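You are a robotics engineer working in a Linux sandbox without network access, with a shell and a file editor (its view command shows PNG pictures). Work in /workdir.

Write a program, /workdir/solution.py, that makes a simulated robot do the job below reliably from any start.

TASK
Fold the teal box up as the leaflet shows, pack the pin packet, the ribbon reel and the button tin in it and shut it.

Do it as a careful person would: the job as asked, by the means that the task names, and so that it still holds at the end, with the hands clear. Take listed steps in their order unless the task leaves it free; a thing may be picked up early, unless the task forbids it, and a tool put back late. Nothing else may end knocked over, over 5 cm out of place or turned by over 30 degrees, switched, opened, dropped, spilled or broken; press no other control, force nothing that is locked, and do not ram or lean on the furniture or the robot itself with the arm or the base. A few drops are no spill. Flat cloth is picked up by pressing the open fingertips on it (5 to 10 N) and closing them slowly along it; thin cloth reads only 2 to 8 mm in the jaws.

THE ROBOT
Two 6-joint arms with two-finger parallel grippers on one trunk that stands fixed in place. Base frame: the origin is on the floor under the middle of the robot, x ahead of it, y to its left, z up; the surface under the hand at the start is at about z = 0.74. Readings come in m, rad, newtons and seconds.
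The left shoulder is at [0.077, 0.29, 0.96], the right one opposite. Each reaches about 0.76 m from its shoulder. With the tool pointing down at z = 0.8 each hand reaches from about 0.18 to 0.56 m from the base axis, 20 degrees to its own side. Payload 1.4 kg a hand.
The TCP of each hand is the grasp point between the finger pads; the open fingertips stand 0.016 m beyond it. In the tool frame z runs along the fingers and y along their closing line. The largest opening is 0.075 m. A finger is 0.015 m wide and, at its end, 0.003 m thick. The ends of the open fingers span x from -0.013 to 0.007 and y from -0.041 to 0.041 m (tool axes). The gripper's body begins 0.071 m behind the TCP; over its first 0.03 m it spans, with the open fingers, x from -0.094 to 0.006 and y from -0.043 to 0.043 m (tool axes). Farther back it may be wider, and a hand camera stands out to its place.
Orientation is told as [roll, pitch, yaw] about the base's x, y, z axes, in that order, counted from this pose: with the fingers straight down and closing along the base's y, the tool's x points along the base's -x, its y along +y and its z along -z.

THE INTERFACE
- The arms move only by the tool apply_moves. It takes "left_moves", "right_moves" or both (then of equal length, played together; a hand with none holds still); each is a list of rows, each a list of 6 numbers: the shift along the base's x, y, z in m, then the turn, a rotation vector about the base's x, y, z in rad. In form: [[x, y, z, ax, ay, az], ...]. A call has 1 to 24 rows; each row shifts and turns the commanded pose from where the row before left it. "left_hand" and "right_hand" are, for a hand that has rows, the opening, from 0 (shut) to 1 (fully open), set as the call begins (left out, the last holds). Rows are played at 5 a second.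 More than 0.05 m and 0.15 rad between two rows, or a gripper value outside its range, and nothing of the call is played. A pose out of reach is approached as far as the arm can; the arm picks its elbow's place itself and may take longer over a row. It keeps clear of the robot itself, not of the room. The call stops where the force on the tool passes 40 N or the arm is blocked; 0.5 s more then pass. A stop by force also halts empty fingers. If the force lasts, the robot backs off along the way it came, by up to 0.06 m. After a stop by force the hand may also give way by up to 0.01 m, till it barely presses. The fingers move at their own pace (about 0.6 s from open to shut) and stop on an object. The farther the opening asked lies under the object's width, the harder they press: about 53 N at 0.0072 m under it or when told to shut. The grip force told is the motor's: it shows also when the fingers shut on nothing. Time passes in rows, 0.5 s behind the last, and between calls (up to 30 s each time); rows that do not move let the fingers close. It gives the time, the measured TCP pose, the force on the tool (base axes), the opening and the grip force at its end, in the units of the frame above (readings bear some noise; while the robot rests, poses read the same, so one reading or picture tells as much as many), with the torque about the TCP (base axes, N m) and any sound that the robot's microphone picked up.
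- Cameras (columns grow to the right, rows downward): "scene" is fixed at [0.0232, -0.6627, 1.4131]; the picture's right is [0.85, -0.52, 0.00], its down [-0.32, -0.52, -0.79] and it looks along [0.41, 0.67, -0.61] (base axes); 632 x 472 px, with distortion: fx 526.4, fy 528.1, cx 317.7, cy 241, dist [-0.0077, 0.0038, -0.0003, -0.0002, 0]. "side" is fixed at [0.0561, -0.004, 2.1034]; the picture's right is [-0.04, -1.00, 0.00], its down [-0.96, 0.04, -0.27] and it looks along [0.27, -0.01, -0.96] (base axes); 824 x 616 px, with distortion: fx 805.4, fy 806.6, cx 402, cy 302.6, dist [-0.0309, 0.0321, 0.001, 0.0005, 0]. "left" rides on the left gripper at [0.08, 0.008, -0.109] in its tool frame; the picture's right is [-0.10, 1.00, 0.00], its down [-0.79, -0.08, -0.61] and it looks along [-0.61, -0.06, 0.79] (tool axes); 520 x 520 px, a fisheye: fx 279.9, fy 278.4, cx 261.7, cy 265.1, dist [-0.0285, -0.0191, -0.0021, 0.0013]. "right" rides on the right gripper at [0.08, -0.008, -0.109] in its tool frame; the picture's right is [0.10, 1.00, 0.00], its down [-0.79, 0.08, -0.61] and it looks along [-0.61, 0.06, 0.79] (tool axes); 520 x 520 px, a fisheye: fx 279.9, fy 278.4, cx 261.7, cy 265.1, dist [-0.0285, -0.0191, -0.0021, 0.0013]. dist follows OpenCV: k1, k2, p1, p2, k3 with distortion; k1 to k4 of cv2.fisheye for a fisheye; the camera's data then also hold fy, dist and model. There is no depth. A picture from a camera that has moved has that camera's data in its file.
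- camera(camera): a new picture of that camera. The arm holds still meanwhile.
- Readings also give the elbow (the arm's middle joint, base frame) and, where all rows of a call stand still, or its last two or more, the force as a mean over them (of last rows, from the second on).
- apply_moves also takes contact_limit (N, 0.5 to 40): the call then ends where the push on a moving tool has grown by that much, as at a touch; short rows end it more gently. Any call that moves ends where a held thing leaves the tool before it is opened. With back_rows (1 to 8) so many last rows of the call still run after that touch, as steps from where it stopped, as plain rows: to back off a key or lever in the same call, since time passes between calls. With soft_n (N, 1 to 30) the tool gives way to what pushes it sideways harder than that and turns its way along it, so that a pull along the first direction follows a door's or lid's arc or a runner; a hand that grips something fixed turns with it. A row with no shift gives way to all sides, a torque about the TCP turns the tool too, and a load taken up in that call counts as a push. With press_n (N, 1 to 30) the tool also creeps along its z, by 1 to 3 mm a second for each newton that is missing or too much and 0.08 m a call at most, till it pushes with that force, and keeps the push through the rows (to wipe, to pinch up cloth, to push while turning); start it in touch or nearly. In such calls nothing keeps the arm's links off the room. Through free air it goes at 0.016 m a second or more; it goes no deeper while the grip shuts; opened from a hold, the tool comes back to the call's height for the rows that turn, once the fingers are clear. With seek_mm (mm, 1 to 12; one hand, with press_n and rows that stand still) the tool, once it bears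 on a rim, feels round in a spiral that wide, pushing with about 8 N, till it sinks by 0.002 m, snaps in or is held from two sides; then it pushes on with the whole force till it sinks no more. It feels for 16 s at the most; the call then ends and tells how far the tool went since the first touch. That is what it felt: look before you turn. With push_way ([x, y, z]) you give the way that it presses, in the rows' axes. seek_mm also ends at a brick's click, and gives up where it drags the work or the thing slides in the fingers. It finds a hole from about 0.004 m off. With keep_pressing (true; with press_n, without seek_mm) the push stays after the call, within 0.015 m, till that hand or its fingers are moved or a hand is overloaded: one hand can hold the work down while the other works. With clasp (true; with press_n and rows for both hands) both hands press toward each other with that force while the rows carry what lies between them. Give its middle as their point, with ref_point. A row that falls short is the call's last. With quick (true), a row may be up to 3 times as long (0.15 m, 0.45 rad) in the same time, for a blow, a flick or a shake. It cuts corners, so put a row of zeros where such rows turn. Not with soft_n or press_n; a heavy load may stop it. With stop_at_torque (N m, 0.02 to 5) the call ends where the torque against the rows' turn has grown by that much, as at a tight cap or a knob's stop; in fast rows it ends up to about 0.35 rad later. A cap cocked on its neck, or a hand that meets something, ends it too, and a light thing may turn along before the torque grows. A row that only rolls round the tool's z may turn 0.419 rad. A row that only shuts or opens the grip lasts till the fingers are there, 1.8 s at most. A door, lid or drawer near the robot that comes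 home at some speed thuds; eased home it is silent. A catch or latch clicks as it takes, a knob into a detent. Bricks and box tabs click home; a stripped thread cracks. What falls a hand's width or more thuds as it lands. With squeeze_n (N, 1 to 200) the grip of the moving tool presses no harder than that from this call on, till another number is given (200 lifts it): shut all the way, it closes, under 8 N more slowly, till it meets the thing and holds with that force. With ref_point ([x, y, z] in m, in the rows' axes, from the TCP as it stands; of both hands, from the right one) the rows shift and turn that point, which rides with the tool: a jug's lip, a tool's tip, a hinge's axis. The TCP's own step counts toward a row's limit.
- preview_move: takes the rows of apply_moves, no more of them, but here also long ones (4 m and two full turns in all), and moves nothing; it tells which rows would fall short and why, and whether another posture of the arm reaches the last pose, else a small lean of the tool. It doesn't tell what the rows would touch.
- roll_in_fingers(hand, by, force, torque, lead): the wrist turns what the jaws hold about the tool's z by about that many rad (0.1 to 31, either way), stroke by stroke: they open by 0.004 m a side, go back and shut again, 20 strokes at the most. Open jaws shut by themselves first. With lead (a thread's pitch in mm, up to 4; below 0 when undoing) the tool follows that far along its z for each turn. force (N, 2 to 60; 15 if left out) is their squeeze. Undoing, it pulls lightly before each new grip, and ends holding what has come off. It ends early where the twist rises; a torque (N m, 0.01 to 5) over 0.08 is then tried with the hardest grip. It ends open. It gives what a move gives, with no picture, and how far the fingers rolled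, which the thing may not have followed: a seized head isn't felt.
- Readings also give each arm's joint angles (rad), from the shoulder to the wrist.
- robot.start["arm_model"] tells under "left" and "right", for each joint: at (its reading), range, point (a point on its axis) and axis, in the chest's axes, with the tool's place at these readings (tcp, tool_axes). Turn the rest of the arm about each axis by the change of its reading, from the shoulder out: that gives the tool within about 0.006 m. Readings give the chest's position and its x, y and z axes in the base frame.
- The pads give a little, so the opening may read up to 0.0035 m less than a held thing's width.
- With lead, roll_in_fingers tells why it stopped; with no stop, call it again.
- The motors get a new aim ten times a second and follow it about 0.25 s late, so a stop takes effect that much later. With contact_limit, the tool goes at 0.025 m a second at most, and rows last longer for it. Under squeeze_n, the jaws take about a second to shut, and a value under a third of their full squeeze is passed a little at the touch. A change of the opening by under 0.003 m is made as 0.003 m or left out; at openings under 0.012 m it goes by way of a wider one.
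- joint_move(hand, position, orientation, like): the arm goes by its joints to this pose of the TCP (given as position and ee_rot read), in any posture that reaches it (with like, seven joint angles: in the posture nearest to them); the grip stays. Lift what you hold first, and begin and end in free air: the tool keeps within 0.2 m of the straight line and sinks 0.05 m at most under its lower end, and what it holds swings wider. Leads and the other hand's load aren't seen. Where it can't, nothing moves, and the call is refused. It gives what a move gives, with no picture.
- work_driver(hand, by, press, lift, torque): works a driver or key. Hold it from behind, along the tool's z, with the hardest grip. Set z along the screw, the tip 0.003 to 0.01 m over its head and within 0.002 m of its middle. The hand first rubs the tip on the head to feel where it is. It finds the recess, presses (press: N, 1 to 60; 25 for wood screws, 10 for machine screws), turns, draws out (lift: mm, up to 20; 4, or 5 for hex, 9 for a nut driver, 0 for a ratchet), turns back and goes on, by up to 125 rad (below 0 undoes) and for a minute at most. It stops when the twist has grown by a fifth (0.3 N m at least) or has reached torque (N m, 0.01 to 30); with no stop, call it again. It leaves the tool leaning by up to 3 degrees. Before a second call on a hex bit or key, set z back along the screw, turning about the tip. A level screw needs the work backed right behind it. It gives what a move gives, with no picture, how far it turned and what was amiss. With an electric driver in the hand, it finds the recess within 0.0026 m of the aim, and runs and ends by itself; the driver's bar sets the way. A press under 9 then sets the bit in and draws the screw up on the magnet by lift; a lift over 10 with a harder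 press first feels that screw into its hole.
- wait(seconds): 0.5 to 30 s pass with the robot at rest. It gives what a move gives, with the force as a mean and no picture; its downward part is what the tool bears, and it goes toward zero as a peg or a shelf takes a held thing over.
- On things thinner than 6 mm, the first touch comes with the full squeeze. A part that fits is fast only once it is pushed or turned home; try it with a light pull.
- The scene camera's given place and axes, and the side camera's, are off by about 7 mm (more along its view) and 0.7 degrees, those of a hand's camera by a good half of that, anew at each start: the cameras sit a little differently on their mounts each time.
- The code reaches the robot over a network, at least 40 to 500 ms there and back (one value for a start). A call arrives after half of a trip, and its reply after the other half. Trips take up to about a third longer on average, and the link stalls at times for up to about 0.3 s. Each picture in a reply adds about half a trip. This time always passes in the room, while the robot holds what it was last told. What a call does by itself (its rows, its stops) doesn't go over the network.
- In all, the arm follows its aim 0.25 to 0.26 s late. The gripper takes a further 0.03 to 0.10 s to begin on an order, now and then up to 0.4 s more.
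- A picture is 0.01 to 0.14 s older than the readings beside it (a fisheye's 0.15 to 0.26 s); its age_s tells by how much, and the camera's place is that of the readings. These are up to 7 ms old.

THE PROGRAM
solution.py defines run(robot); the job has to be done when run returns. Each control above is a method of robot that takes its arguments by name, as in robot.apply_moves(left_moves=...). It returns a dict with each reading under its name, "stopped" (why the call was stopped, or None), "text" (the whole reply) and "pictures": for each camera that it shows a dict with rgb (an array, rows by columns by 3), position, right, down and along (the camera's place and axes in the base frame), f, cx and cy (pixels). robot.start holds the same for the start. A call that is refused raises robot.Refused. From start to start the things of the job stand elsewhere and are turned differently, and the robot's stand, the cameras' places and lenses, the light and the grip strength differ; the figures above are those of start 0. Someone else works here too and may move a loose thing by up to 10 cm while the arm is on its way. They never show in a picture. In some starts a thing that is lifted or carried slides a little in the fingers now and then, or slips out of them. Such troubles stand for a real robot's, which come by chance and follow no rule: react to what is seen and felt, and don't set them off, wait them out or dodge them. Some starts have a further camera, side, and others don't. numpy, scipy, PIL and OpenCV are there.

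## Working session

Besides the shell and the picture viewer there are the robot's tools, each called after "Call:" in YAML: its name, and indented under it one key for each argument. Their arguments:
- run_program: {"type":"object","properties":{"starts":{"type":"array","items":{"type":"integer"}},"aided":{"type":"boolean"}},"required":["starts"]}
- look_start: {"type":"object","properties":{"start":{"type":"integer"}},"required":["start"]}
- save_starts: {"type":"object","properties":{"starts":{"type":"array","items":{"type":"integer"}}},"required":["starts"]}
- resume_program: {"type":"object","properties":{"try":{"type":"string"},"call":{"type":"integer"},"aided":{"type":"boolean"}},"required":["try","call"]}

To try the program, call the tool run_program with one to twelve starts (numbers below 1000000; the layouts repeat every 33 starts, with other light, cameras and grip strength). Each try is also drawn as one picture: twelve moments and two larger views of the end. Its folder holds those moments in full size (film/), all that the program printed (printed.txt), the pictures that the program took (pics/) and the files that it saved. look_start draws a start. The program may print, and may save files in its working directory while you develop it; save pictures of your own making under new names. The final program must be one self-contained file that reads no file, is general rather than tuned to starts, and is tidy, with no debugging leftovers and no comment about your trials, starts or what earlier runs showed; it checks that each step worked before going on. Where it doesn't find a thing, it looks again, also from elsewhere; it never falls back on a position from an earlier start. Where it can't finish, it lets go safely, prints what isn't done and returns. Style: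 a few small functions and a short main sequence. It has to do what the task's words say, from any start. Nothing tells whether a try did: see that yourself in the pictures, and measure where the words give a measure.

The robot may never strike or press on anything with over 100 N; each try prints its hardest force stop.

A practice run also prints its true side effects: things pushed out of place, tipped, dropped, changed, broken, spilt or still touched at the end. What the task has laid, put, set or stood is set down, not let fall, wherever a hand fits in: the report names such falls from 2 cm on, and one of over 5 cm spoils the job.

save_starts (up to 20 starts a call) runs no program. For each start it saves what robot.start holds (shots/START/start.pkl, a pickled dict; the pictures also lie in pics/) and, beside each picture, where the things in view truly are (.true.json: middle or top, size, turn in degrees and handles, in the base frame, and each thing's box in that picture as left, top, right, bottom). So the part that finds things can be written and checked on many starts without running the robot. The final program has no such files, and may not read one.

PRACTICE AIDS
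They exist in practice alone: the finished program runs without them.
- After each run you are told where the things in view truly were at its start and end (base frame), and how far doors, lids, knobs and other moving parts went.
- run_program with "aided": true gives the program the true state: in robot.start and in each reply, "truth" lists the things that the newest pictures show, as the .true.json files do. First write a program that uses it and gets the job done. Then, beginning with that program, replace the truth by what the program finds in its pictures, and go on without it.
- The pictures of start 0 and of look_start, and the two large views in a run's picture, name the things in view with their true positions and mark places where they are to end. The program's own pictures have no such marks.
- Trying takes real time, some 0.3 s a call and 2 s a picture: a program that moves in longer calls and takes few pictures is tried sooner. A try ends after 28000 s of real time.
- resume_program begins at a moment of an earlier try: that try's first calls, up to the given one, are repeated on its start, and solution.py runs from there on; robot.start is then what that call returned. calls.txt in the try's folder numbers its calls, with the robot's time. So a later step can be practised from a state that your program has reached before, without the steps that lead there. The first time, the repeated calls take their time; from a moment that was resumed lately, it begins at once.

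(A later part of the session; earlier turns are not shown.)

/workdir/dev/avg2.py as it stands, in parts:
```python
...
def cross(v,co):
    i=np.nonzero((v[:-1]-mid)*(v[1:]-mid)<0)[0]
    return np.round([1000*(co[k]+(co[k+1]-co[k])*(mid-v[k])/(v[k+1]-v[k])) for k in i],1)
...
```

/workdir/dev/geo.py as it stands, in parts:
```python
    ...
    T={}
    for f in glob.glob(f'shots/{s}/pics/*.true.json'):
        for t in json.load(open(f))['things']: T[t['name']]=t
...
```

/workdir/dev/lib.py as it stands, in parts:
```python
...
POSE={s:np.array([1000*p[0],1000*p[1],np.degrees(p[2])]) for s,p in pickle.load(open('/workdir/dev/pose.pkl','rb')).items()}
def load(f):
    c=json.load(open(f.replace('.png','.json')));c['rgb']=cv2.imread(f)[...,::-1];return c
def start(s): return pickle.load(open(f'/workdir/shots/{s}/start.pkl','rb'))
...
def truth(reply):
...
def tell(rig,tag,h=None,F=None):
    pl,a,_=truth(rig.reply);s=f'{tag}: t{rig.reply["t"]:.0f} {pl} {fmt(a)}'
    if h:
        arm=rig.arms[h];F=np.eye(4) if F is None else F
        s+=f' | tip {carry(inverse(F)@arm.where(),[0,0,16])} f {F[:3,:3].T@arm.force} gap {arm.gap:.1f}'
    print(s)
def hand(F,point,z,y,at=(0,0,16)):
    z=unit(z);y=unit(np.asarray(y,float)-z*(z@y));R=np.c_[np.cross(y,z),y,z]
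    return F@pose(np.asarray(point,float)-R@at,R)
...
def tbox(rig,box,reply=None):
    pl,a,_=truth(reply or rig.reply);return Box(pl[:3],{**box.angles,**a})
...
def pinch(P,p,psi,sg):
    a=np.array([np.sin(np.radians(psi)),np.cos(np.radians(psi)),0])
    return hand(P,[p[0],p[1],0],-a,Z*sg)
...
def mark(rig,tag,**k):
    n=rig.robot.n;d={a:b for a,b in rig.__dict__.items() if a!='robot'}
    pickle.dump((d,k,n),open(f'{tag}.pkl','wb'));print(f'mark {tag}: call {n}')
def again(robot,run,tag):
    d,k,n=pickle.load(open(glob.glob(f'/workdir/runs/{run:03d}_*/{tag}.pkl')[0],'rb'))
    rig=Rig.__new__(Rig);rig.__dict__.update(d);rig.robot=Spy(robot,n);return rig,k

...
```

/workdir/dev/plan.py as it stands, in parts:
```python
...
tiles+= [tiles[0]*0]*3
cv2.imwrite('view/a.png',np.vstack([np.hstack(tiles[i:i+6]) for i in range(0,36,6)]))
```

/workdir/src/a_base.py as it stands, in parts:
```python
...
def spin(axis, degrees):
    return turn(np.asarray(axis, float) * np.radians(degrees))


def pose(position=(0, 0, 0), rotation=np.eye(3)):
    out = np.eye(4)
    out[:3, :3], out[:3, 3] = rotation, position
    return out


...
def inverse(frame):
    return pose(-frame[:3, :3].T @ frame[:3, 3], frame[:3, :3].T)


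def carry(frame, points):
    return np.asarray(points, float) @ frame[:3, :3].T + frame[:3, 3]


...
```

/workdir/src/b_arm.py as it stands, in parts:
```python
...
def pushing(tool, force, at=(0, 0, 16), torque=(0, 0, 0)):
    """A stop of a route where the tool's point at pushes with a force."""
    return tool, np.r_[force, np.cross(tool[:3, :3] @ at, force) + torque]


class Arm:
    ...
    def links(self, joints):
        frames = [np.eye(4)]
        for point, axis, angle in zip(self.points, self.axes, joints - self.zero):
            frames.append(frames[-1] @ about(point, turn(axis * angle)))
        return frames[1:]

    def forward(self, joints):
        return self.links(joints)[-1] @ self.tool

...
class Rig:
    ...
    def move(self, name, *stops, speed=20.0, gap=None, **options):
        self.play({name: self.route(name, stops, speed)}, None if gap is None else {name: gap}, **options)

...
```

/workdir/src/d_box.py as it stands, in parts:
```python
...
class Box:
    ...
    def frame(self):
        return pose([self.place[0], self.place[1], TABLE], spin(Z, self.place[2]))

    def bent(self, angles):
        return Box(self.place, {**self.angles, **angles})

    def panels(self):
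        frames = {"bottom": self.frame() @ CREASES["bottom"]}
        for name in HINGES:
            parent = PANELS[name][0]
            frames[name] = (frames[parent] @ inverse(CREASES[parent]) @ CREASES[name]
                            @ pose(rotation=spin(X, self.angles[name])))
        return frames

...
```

```bash
cd /workdir; cat > solution.py <<'E'
import sys;sys.path.insert(0,'/workdir/dev')
from lib import *
def run(robot):
    rig,k=again(robot,20,'over');box=k['box'];h='right';arm=rig.arms[h];B=box.frame();R=B[:3,:3];sg=1;n='right side'
    def at(phi,d=27): return pinch(box.bent({n:phi}).panels()[n],(-43,d),0,sg)
    def arc(a,b,m=-200): rig.move(h,*[pushing(at(p),-5*Z,torque=B[:3,1]*m) for p in np.linspace(a,b,6)],speed=25,rest=1);tell(rig,f'  at {b}')
    def free(a):
        rig.move(h,at(a),gap=40,rest=1);rig.move(h,at(a,90));tell(rig,'  free');return tbox(rig,box)
    def take():
        a=box.angles[n];rig.move(h,at(a,90),at(a),gap=30,speed=12);rig.move(h,at(a),gap=0,rest=1);return a
    arc(105,57,-30);box=free(57)
    for w in (0,25,25):
        a=take();arc(a,104)
        if w: rig.robot.wait(seconds=w)
        print('held',w);arc(104,a+5,-30);box=free(a+5)
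    hold=lambda z:hand(box.frame(),[-105,40,z],[0.5,0.1,-1],-Y)
    rig.move('left',hold(100),hold(3),pushing(hold(3),-12*Z),speed=15)
    def tip(phi,d=33,off=4):
        P=box.bent({n:phi}).panels()[n];p=carry(P,[-40,d,-off]);return pushing(hand(box.frame(),carry(inverse(box.frame()),p),-Z,-X),4*P[:3,2]*(phi>85))
    rig.move(h,pose(60*Z)@tip(30,45)[0],tip(30,45)[0],gap=0)
    for b in (135,168):
        rig.move(h,*[tip(p) for p in np.linspace(45,b,10)],speed=12,rest=1);tell(rig,f' push {b}',h,box.frame())
        rig.move(h,*[tip(p) for p in np.linspace(b,45,10)],tip(30,45)[0],speed=12,rest=1);tell(rig,f' back')
    rig.move(h,pose(60*Z)@tip(30,45)[0]);box=tbox(rig,box);mark(rig,'end',box=box)
    rig.move('left',hold(100))
    print(truth(rig.robot.wait(seconds=25))[1][n])
    a=take();arc(a,32,150);arc(32,70,0);box=free(70)
E
```

```text
(no output)
```

Call:
resume_program:
  try: "020_start24"
  call: 28
  aided: true

```text
start 24: the program ran to its end; ended at 205 s after 39 calls; force stops 0; side effects: none; picture: runs/022_start24/film.png
truly, at the start (base frame, m): teal box middle [0.421, -0.031, 0.741], turned -115.0 degrees; pin packet middle [0.479, 0.328, 0.756], turned 10.0 degrees; teal box inside top [0.423, -0.032, 0.743], turned -115.0 degrees; ribbon reel middle [0.494, 0.254, 0.756], turned -173.0 degrees; button tin middle [0.495, 0.178, 0.756], turned -1.0 degrees; teal box inner wall middle [0.287, 0.03, 0.741], turned to 0.0 degrees (shut 90.0, open 0.0); teal box right front ear middle [0.287, -0.083, 0.741], turned to -0.0 degrees (shut 90.0, open 0.0); teal box wall top middle [0.309, 0.02, 0.741], turned to -0.0 degrees (shut 90.0, open 0.0); teal box front wall middle [0.332, 0.01, 0.741], turned to -0.0 degrees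 (shut 90.0, open 0.0); teal box right side middle [0.378, -0.125, 0.741], turned to 0.0 degrees (shut 90.0, open 0.0); teal box left front ear middle [0.373, 0.104, 0.741], turned to -0.0 degrees (shut 90.0, open 0.0); teal box left side middle [0.464, 0.062, 0.741], turned to 0.0 degrees (shut 90.0, open 0.0); goods tray middle [0.489, 0.254, 0.745], turned 7.0 degrees; teal box right back ear middle [0.467, -0.166, 0.741], turned to 0.0 degrees (shut 90.0, open 0.0); teal box back wall middle [0.51, -0.072, 0.741], turned to -0.0 degrees (shut 90.0, open 0.0); teal box left back ear middle [0.553, 0.021, 0.741], turned to 0.0 degrees (shut 90.0, open 0.0)
truly, at the end (base frame, m): teal box middle [0.396, -0.047, 0.741], turned -114.0 degrees; pin packet middle [0.479, 0.328, 0.756], turned 10.0 degrees; teal box inside top [0.398, -0.048, 0.743], turned -114.0 degrees; ribbon reel middle [0.494, 0.254, 0.756], turned -173.0 degrees; button tin middle [0.495, 0.178, 0.756], turned -1.0 degrees; teal box right side middle [0.361, -0.129, 0.762], turned to 69.6 degrees (shut 90.0, open 0.0); teal box right back ear middle [0.45, -0.168, 0.761], turned to -1.0 degrees (shut 90.0, open 0.0); teal box left side middle [0.437, 0.047, 0.741], turned to -0.0 degrees (shut 90.0, open 0.0); teal box left back ear middle [0.527, 0.008, 0.742], turned to 1.0 degrees (shut 90.0, open 0.0); teal box back wall middle [0.486, -0.086, 0.742], turned to 0.0 degrees (shut 90.0, open 0.0); teal box right front ear middle [0.268, -0.089, 0.761], turned to -1.0 degrees (shut 90.0, open 0.0); teal box right lid wing middle [0.537, -0.21, 0.742], turned to 0.1 degrees (shut 90.0, open 0.0); teal box left front ear middle [0.345, 0.087, 0.742], turned to 0.5 degrees (shut 90.0, open 0.0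); teal box left lid wing middle [0.611, -0.039, 0.742], turned to 1.3 degrees (shut 90.0, open 0.0); teal box front wall middle [0.306, -0.008, 0.742], turned to 0.1 degrees (shut 90.0, open 0.0); teal box lid middle [0.571, -0.124, 0.742], turned to -0.0 degrees (shut 90.0, open 0.0)
truly, parts that move: teal box inner wall turns from 90 (shut) to 0 (open) degrees: 0 at the start, 0 to 0 on the way, -0 at the end; teal box right front ear turns from 90 (shut) to 0 (open) degrees: -0 at the start, -3 to -0 on the way, -1 at the end; teal box wall top turns from 90 (shut) to 0 (open) degrees: -0 at the start, -0 to -0 on the way, -0 at the end; teal box front wall turns from 90 (shut) to 0 (open) degrees: -0 at the start, -0 to 0.4 on the way, 0.1 at the end; teal box right side turns from 90 (shut) to 0 (open) degrees: 0 at the start, 0 to 137.8 on the way, 69.6 at the end; teal box left front ear turns from 90 (shut) to 0 (open) degrees: -0 at the start, -0 to 0.5 on the way, 0.5 at the end; teal box left side turns from 90 (shut) to 0 (open) degrees: 0 at the start, -0.1 to 1.1 on the way, -0 at the end; teal box right back ear turns from 90 (shut) to 0 (open) degrees: 0 at the start, -3.1 to 0 on the way, -1 at the end
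  at 57: t52 [ 410.  -45. -114.  742.    0.] RS59
  free: t54 [ 410.  -46. -114.  742.    0.] RS52
  at 104: t61 [ 409.  -46. -114.  742.    0.] RS103
held 0
  at 57.1: t64 [ 404.  -47. -114.  741.    0.] RS57
  free: t66 [ 405.  -46. -114.  741.    0.] RS55
  at 104: t73 [ 405.  -46. -114.  741.    0.] RS103
held 25
  at 59.6: t101 [ 401.  -46. -114.  741.    0.] RS60
  free: t104 [ 402.  -46. -114.  741.    0.] RS59
  at 104: t110 [ 402.  -45. -114.  741.    0.] RS103
held 25
  at 64.2: t138 [ 399.  -46. -114.  742.    0.] RS64
  free: t140 [ 399.  -46. -114.  741.    0.] RS61
 push 135: t155 [ 399.  -46. -114.  741.    0.] RS124 | tip [65.4 43.1 27.2] f [ 5.6 -1.1  4.4] gap 0.0
 back: t158 [ 399.  -46. -114.  741.    0.] RS66
 push 168: t161 [ 399.  -46. -114.  741.    0.] RS138 RF-3 RB-3 | tip [60.3 44.4 21.8] f [ 5.3 -1.   9.6] gap 0.0
 back: t164 [ 399.  -46. -114.  741.    0.] RS74
mark end: call 59
74.3
  at 32: t200 [ 396.  -48. -114.  747.    4.] RS36
  at 70: t203 [ 396.  -47. -114.  742.    1.] RS70
  free: t205 [ 396.  -47. -114.  741.    0.] RS70
```

```bash
cd /workdir; cat > dev/trays.py <<'E'
import sys;sys.path.insert(0,'/workdir/dev')
from lib import *
TR={}
for s in range(33):
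    T={}
    for f in glob.glob(f'shots/{s}/pics/*.true.json'):
        d=json.load(open(f));d=d['things'] if isinstance(d,dict) else d
        for t in d: T[t['name']]=t
    if s==0: print(list(T), T.get('goods tray'))
    TR[s]={k:(1000*np.array(T[k]['centre']),T[k].get('yaw')) for k in T if not k.startswith('teal box')}
pickle.dump(TR,open('dev/trays.pkl','wb'))
im=np.full((800,1150,3),255,np.uint8);P=lambda p:np.int32(np.c_[500-p[:,1],850-p[:,0]])
for x in range(100,851,100): cv2.line(im,(0,850-x),(1150,850-x),(220,220,220));cv2.putText(im,str(x),(0,850-x),0,.5,(0,0,0))
for y in range(-600,501,100): cv2.line(im,(500-y,0),(500-y,800),(220,220,220));cv2.putText(im,str(y),(500-y,790),0,.5,(0,0,0))
for s,T in TR.items():
    if 'goods tray' not in T: print('no tray',s,list(T));continue
    c,a=T['goods tray'];r=carry(pose(c,spin(Z,a)),[[70,120,0],[-70,120,0],[-70,-120,0],[70,-120,0]])
    cv2.polylines(im,[P(r)],True,(200,100,0));k=r[:,1].argmin();cv2.putText(im,str(s),tuple(P(r)[k]),0,.5,(0,0,255))
    cv2.arrowedLine(im,*[tuple(p) for p in P(carry(Box(POSE[s]).frame(),[[0,0,0],[0,60,0]]))],(0,140,0));cv2.putText(im,str(s),tuple(P(POSE[s][None])[0]),0,.4,(0,140,0))
cv2.imwrite('view/a.png',im)
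E
python3 dev/trays.py
```

```text
['teal box', 'pin packet', 'teal box inside', 'ribbon reel', 'button tin', 'goods tray', 'teal box inner wall', 'teal box wall top', 'teal box front wall', 'teal box left front ear', 'teal box right front ear', 'teal box left side', 'teal box right side', 'teal box back wall', 'teal box left back ear', 'teal box right back ear'] {'name': 'goods tray', 'centre': [0.366, 0.145, 0.745], 'size': [0.14, 0.24, 0.01], 'yaw': 27.0, 'tilt': 0, 'foot_top_z': [0.74, 0.75], 'box': [163, 108, 365, 266]}
no tray 2 ['pin packet', 'ribbon reel', 'button tin', 'yellow t-shirt']
no tray 4 ['pin packet', 'ribbon reel', 'button tin']
no tray 5 ['pin packet', 'ribbon reel', 'button tin']
no tray 10 ['pin packet', 'ribbon reel', 'button tin']
no tray 21 ['pin packet', 'ribbon reel', 'button tin', 'yellow t-shirt']
no tray 25 ['pin packet', 'ribbon reel', 'button tin']
no tray 27 ['pin packet', 'ribbon reel', 'button tin']
```

View /workdir/view/a.png

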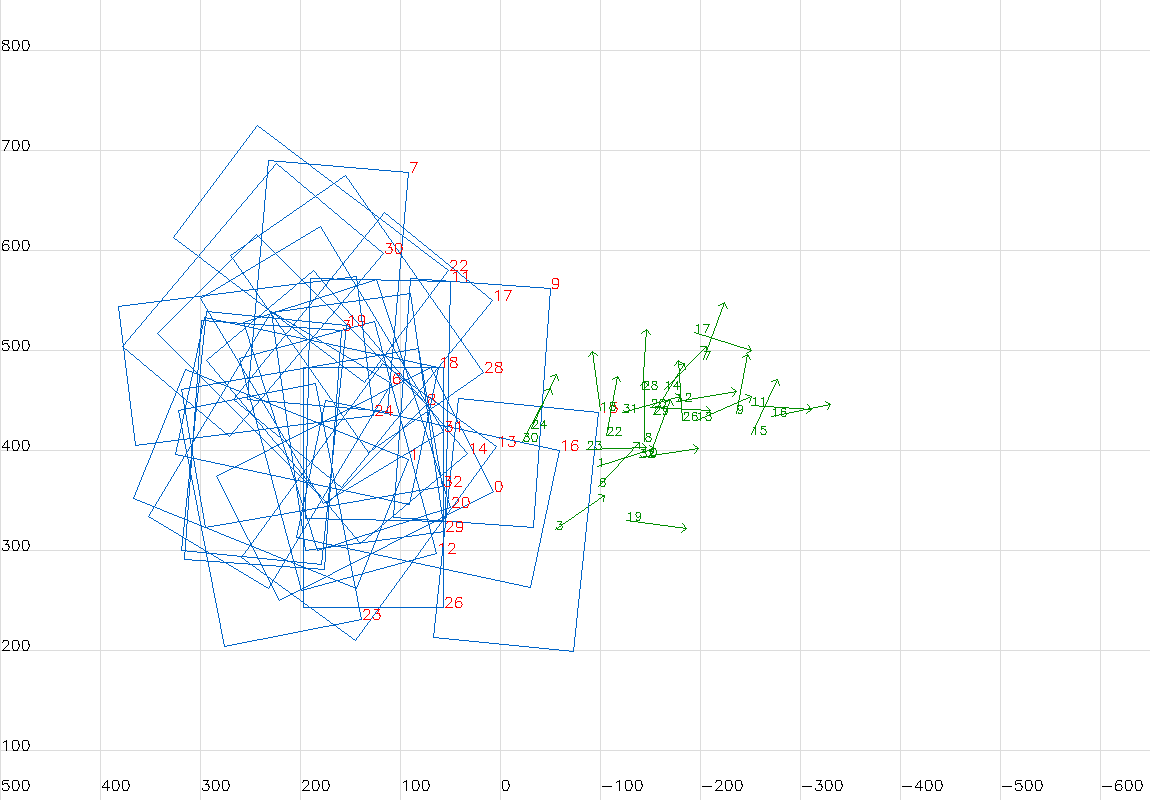

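```bash
cd /workdir; python3 - <<'E'
import sys;sys.path.insert(0,'/workdir/dev')
from lib import *
np.set_printoptions(precision=4,suppress=True)
for s in (0,7,19,25):
  st=start(s)
  for h in HANDS:
    a=Arm(h,st);u=np.cross(a.axes[1],Z);n=a.axes[1];b=a.points[0]*[1,1,0]
    pl=lambda p:np.array([(p-b)@u,(p-b)@n,p[2]])
    L=a.links(np.r_[0,0,0,0,np.pi/2,0]);P=[carry(l,p) for l,p in zip(L,a.points)];A=[l[:3,:3]@x for l,x in zip(L,a.axes)]
    if h=='right' or s==0: print(s,h,np.round(P,1).tolist(),np.round(A,3).tolist() if s==0 else '',(a.forward(np.r_[0,0,0,0,np.pi/2,0])[:3].round(3).tolist()), a.range.T.tolist() if s==0 else '')
E
```

```text
0 left [[60.1, 299.8, 919.1], [80.1, 299.8, 960.0], [80.1, 299.8, 1224.0], [20.1, 299.7, 1469.0], [-19.4, 299.7, 1543.0], [20.1, 299.8, 1578.3]] [[0.0, 0.0, -1.0], [-0.0, 1.0, -0.0], [-0.0, 1.0, -0.0], [-0.0, 1.0, -0.0], [-1.0, -0.0, 0.0], [-0.0, -0.0, -1.0]] [[1.0, -0.0, 0.0, 64.075], [0.0, 1.0, 0.0, 299.8], [-0.0, -0.0, 1.0, 1709.338]] [[-2.58309, -1.53589, 0.03491, -1.53589, 0.03491, -2.05949], [3.01942, 2.05949, 3.05433, 1.53589, 3.10669, 2.05949]]
0 right [[60.1, -300.2, 919.1], [80.1, -300.2, 960.0], [80.1, -300.2, 1224.0], [20.1, -300.3, 1469.0], [-19.4, -300.2, 1543.0], [20.0, -300.2, 1578.3]] [[0.0, 0.0, 1.0], [-0.0, 1.0, -0.0], [-0.0, 1.0, -0.0], [-0.0, 1.0, 0.0], [1.0, 0.0, -0.0], [0.0, -0.0, 1.0]] [[1.0, -0.0, 0.0, 64.11], [0.0, 1.0, -0.0, -300.259], [-0.0, 0.0, 1.0, 1709.353]] [[-2.58309, -1.53589, 0.03491, -1.53589, 0.03491, -2.05949], [3.01942, 2.05949, 3.05433, 1.53589, 3.10669, 2.05949]]
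7 right [[60.1, -300.2, 919.0], [80.1, -300.1, 959.9], [80.1, -300.2, 1223.9], [20.2, -300.2, 1468.9], [-19.3, -300.2, 1542.8], [20.3, -300.2, 1578.2]]  [[1.0, 0.0, 0.0, 64.218], [-0.0, 1.0, 0.0, -300.136], [-0.0, -0.0, 1.0, 1709.113]] 
19 right [[59.7, -300.0, 919.0], [79.7, -300.0, 959.9], [79.7, -299.9, 1223.9], [19.7, -300.0, 1468.9], [-19.9, -300.0, 1542.9], [19.6, -300.0, 1578.2]]  [[1.0, 0.0, -0.0, 63.593], [-0.0, 1.0, 0.0, -299.99], [0.0, -0.0, 1.0, 1709.171]] 
25 right [[60.3, -300.0, 919.0], [80.3, -300.0, 959.9], [80.3, -300.0, 1223.9], [20.3, -300.0, 1468.9], [-19.2, -299.9, 1542.9], [20.3, -299.9, 1578.2]]  [[1.0, 0.0, 0.0, 64.391], [-0.0, 1.0, -0.0, -299.969], [-0.0, 0.0, 1.0, 1709.186]] 
```

```bash
cd /workdir; ls; ls runs; wc -l src/*.py dev/*.py; cat src/a_base.py src/b_arm.py
```

```text
dev
pics
runs
shots
solution.py
src
start0
view
003_start24
004_start24
004_start4
005_start24
006_start24
007_start24
008_start24
009_start24
010_start24
011_start24
012_start24
013_start24
014_start24
015_start24
016_start24
017_start24
018_start24
019_start24
020_start24
021_start24
022_start24
   65 src/a_base.py
  166 src/b_arm.py
   81 src/c_cam.py
  183 src/d_box.py
   23 dev/avg.py
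   47 dev/avg2.py
   15 dev/cam.py
   62 dev/fing.py
   70 dev/flatfit.py
   19 dev/fr.py
   31 dev/geo.py
   40 dev/kin.py
   17 dev/kp.py
   78 dev/lib.py
   15 dev/plan.py
   22 dev/reach.py
   14 dev/sheet.py
   11 dev/summ.py
   10 dev/t1.py
   20 dev/trays.py
  989 total
import cv2
import numpy as np
from scipy.ndimage import map_coordinates
from scipy.optimize import least_squares
from scipy.spatial.transform import Rotation

# Lengths are in mm, hinge angles in degrees, joint angles in rad, poses are 4 x 4 matrices.
HANDS = ("left", "right")
TABLE = 740.0
X, Y, Z = np.eye(3)
DOWN = np.diag([-1.0, 1.0, -1.0])


class Trouble(Exception):
    """A step that could not be done."""


# ---------------------------------------------------------------- geometry

def turn(vector):
    return cv2.Rodrigues(np.asarray(vector, float))[0]


def turn_of(rotation):
    return Rotation.from_matrix(rotation).as_rotvec()


def spin(axis, degrees):
    return turn(np.asarray(axis, float) * np.radians(degrees))


def pose(position=(0, 0, 0), rotation=np.eye(3)):
    out = np.eye(4)
    out[:3, :3], out[:3, 3] = rotation, position
    return out


def about(point, rotation):
    return pose(point - rotation @ point, rotation)


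def inverse(frame):
    return pose(-frame[:3, :3].T @ frame[:3, 3], frame[:3, :3].T)


def carry(frame, points):
    return np.asarray(points, float) @ frame[:3, :3].T + frame[:3, 3]


def unit(vector):
    return np.asarray(vector, float) / np.maximum(np.linalg.norm(vector, axis=-1, keepdims=True), 1e-9)


def between(a, b, share):
    return pose(a[:3, 3] + share * (b[:3, 3] - a[:3, 3]),
                turn(share * turn_of(b[:3, :3] @ a[:3, :3].T)) @ a[:3, :3])


def step_between(a, b):
    return np.r_[b[:3, 3] - a[:3, 3], turn_of(b[:3, :3] @ a[:3, :3].T)]


def nudged(frame, step):
    return pose(frame[:3, 3] + step[:3], turn(step[3:]) @ frame[:3, :3])


# ---------------------------------------------------------------- arms

JOINTS = [0, 1, 3, 4, 5, 6]
STIFFNESS = 1000 * np.array([80.0, 80, 80, 10, 10, 10])   # N mm / rad
FRICTION = np.array([7.0, 21, 16, 15, 16, 15]) / 1000     # rad that a joint trails its command
OPEN = 75.0


def pushing(tool, force, at=(0, 0, 16), torque=(0, 0, 0)):
    """A stop of a route where the tool's point at pushes with a force."""
    return tool, np.r_[force, np.cross(tool[:3, :3] @ at, force) + torque]


class Arm:
    """Kinematics of one arm, with what is known of its friction and of its reading's error."""

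    def __init__(self, name, start):
        model, chest = start["arm_model"][name], 1000 * np.array(start["chest position"])
        self.name = name
        self.zero, self.range = np.array(model["at"])[JOINTS], np.array(model["range"])[JOINTS]
        self.points = 1000 * np.array(model["point"])[JOINTS] + chest
        self.axes = unit(np.array(model["axis"])[JOINTS])
        self.tool = pose(1000 * np.array(model["tcp"]) + chest, turn(turn_of(np.array(model["tool_axes"]).T)))
        self.error = np.zeros(6)
        self.trail = np.array([FRICTION, -FRICTION])
        self.joints = self.zero.copy()
        self.read(start)
        self.command, self.aim, self.way = self.reading, self.joints.copy(), np.zeros(6)
        self.sent, self.load = self.joints.copy(), np.zeros(6)

    def read(self, reply):
        rotation = Rotation.from_euler("xyz", reply[self.name + "_ee_rot"]).as_matrix() @ DOWN
        self.reading = pose(1000 * np.array(reply[self.name + "_position"]), rotation)
        self.joints = self.solve(self.reading, np.array(reply[self.name + "_joint angles"])[JOINTS])[0]
        self.gap = 1000 * reply[self.name + "_finger_gap"]
        self.force = np.array(reply.get(self.name + "_mean force", reply[self.name + "_wrist_force"]))

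    def links(self, joints):
        frames = [np.eye(4)]
        for point, axis, angle in zip(self.points, self.axes, joints - self.zero):
            frames.append(frames[-1] @ about(point, turn(axis * angle)))
        return frames[1:]

    def forward(self, joints):
        return self.links(joints)[-1] @ self.tool

    def jacobian(self, joints):
        frames = np.array(self.links(joints))
        tool = frames[-1] @ self.tool
        axes = np.einsum("kij,kj->ki", frames[:, :3, :3], self.axes)
        points = np.einsum("kij,kj->ki", frames[:, :3, :3], self.points) + frames[:, :3, 3]
        return tool, np.vstack([np.cross(axes, tool[:3, 3] - points).T, axes.T])

    def solve(self, target, joints):
        """Joint angles for a tool pose, and by how many mm they miss it."""
        weight = np.array([1, 1, 1, 200, 200, 200.0])
        for _ in range(30):
            tool, jacobian = self.jacobian(joints)
            miss, jacobian = weight * step_between(tool, target), weight[:, None] * jacobian
            if np.linalg.norm(miss) < 0.02:
                break
            step = jacobian.T @ np.linalg.solve(jacobian @ jacobian.T + 25 * np.eye(6), miss)
            joints = np.clip(joints + step / max(1, np.abs(step).max() / 0.4), *self.range.T)
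        return joints, np.linalg.norm(miss)

    def where(self):
        return self.forward(self.joints + self.error)

    def goal(self):
        return self.forward(self.aim + self.error)

    def lead(self):
        return np.where(self.way > 0, self.trail[0], self.trail[1]) * np.abs(self.way)

    def row(self, target, load):
        """The row that brings the tool to a true pose, where it exerts load (force, torque about the TCP)."""
        true, miss = self.solve(target, self.aim + self.error)
        if miss > 3:
            raise Trouble(f"the {self.name} hand cannot reach {target[:3, 3].round()}")
        aim = true - self.error
        self.way = np.clip(self.way + (aim - self.aim) / 0.001, -1, 1)
        self.aim, self.load = aim, load
        torque = self.jacobian(true)[1].T @ load
        self.sent = np.clip(aim + self.lead() + torque / STIFFNESS, *self.range.T)
        command = self.forward(self.sent)
        step, self.command = step_between(self.command, command), command
        return step * [0.001, 0.001, 0.001, 1, 1, 1]

    def learn_friction(self, before):
        moved = self.joints - before
        for side, ran in enumerate([(moved > 0.004) & (self.way > 0.99), (moved < -0.004) & (self.way < -0.99)]):
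            change = np.clip(self.sent - self.joints - self.trail[side], -0.008, 0.008)
            self.trail[side] += 0.4 * change * ran

    def rebase(self):
        """Plan on from where the joints are, not from where they were meant to be."""
        self.aim = self.joints.copy()


class Rig:
    """Both arms and the cameras."""

    def __init__(self, robot):
        self.robot = robot
        self.arms = {name: Arm(name, robot.start) for name in HANDS}
        self.heard = ""

    def play(self, paths, gaps=None, rest=0, free=False, **options):
        """Run lists of (pose, load), one a row, on one or both hands."""
        count = max(len(path) for path in paths.values())
        before = {name: self.arms[name].joints for name in paths}
        rows = []
        for index in range(count):
            steps = {name: self.arms[name].row(*path[min(index, len(path) - 1)]) for name, path in paths.items()}
            parts = 1 + int(max(max(np.linalg.norm(s[:3]) / 0.048, np.linalg.norm(s[3:]) / 0.145)
                                for s in steps.values()))
            rows += [{name: (step / parts).tolist() for name, step in steps.items()}] * parts
        rows += [{name: [0.0] * 6 for name in paths}] * rest
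        options.update({name + "_hand": gap / OPEN for name, gap in (gaps or {}).items()})
        for first in range(0, len(rows), 24):
            moves = {name + "_moves": [row[name] for row in rows[first:first + 24]] for name in paths}
            reply = self.robot.apply_moves(**moves, **options)
            for arm in self.arms.values():
                arm.read(reply)
            self.reply = reply
            if reply["stopped"]:
                raise Trouble("a move was stopped: " + str(reply["stopped"]))
        if free:
            for name in paths:
                self.arms[name].learn_friction(before[name])

    def route(self, name, stops, speed=20.0):
        """Rows along straight lines through stops, each a pose or a (pose, load); speed is in mm a row."""
        arm = self.arms[name]
        here, load, path = arm.goal(), arm.load, []
        for stop in stops:
            target, push = stop if isinstance(stop, tuple) else (stop, np.zeros(6))
            step = step_between(here, target)
            count = 1 + int(max(np.linalg.norm(step[:3]), 200 * np.linalg.norm(step[3:]),
                                3 * np.linalg.norm((push - load)[:3])) / speed)
            path += [(between(here, target, k / count), load + (push - load) * k / count)
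                     for k in range(1, count + 1)]
            here, load = target, push
        return path

    def move(self, name, *stops, speed=20.0, gap=None, **options):
        self.play({name: self.route(name, stops, speed)}, None if gap is None else {name: gap}, **options)

    def settle(self, name, target=None, within=1.0, tries=3):
        """Creep to a pose in free air till the readings agree with it."""
        arm = self.arms[name]
        target = arm.goal() if target is None else target
        for _ in range(tries):
            off = step_between(arm.where(), target)
            if np.linalg.norm(off[:3]) < within and np.linalg.norm(off[3:]) < 0.02:
                return
            short = arm.sent - arm.joints
            arm.rebase()
            for side, stuck in enumerate([short > arm.trail[0], short < arm.trail[1]]):
                arm.trail[side] += np.clip(short - arm.trail[side], -0.008, 0.008) * stuck
            self.move(name, target, speed=6, rest=1, free=True)

    def picture(self, camera):
        return self.robot.camera(camera=camera)["pictures"][camera]
```

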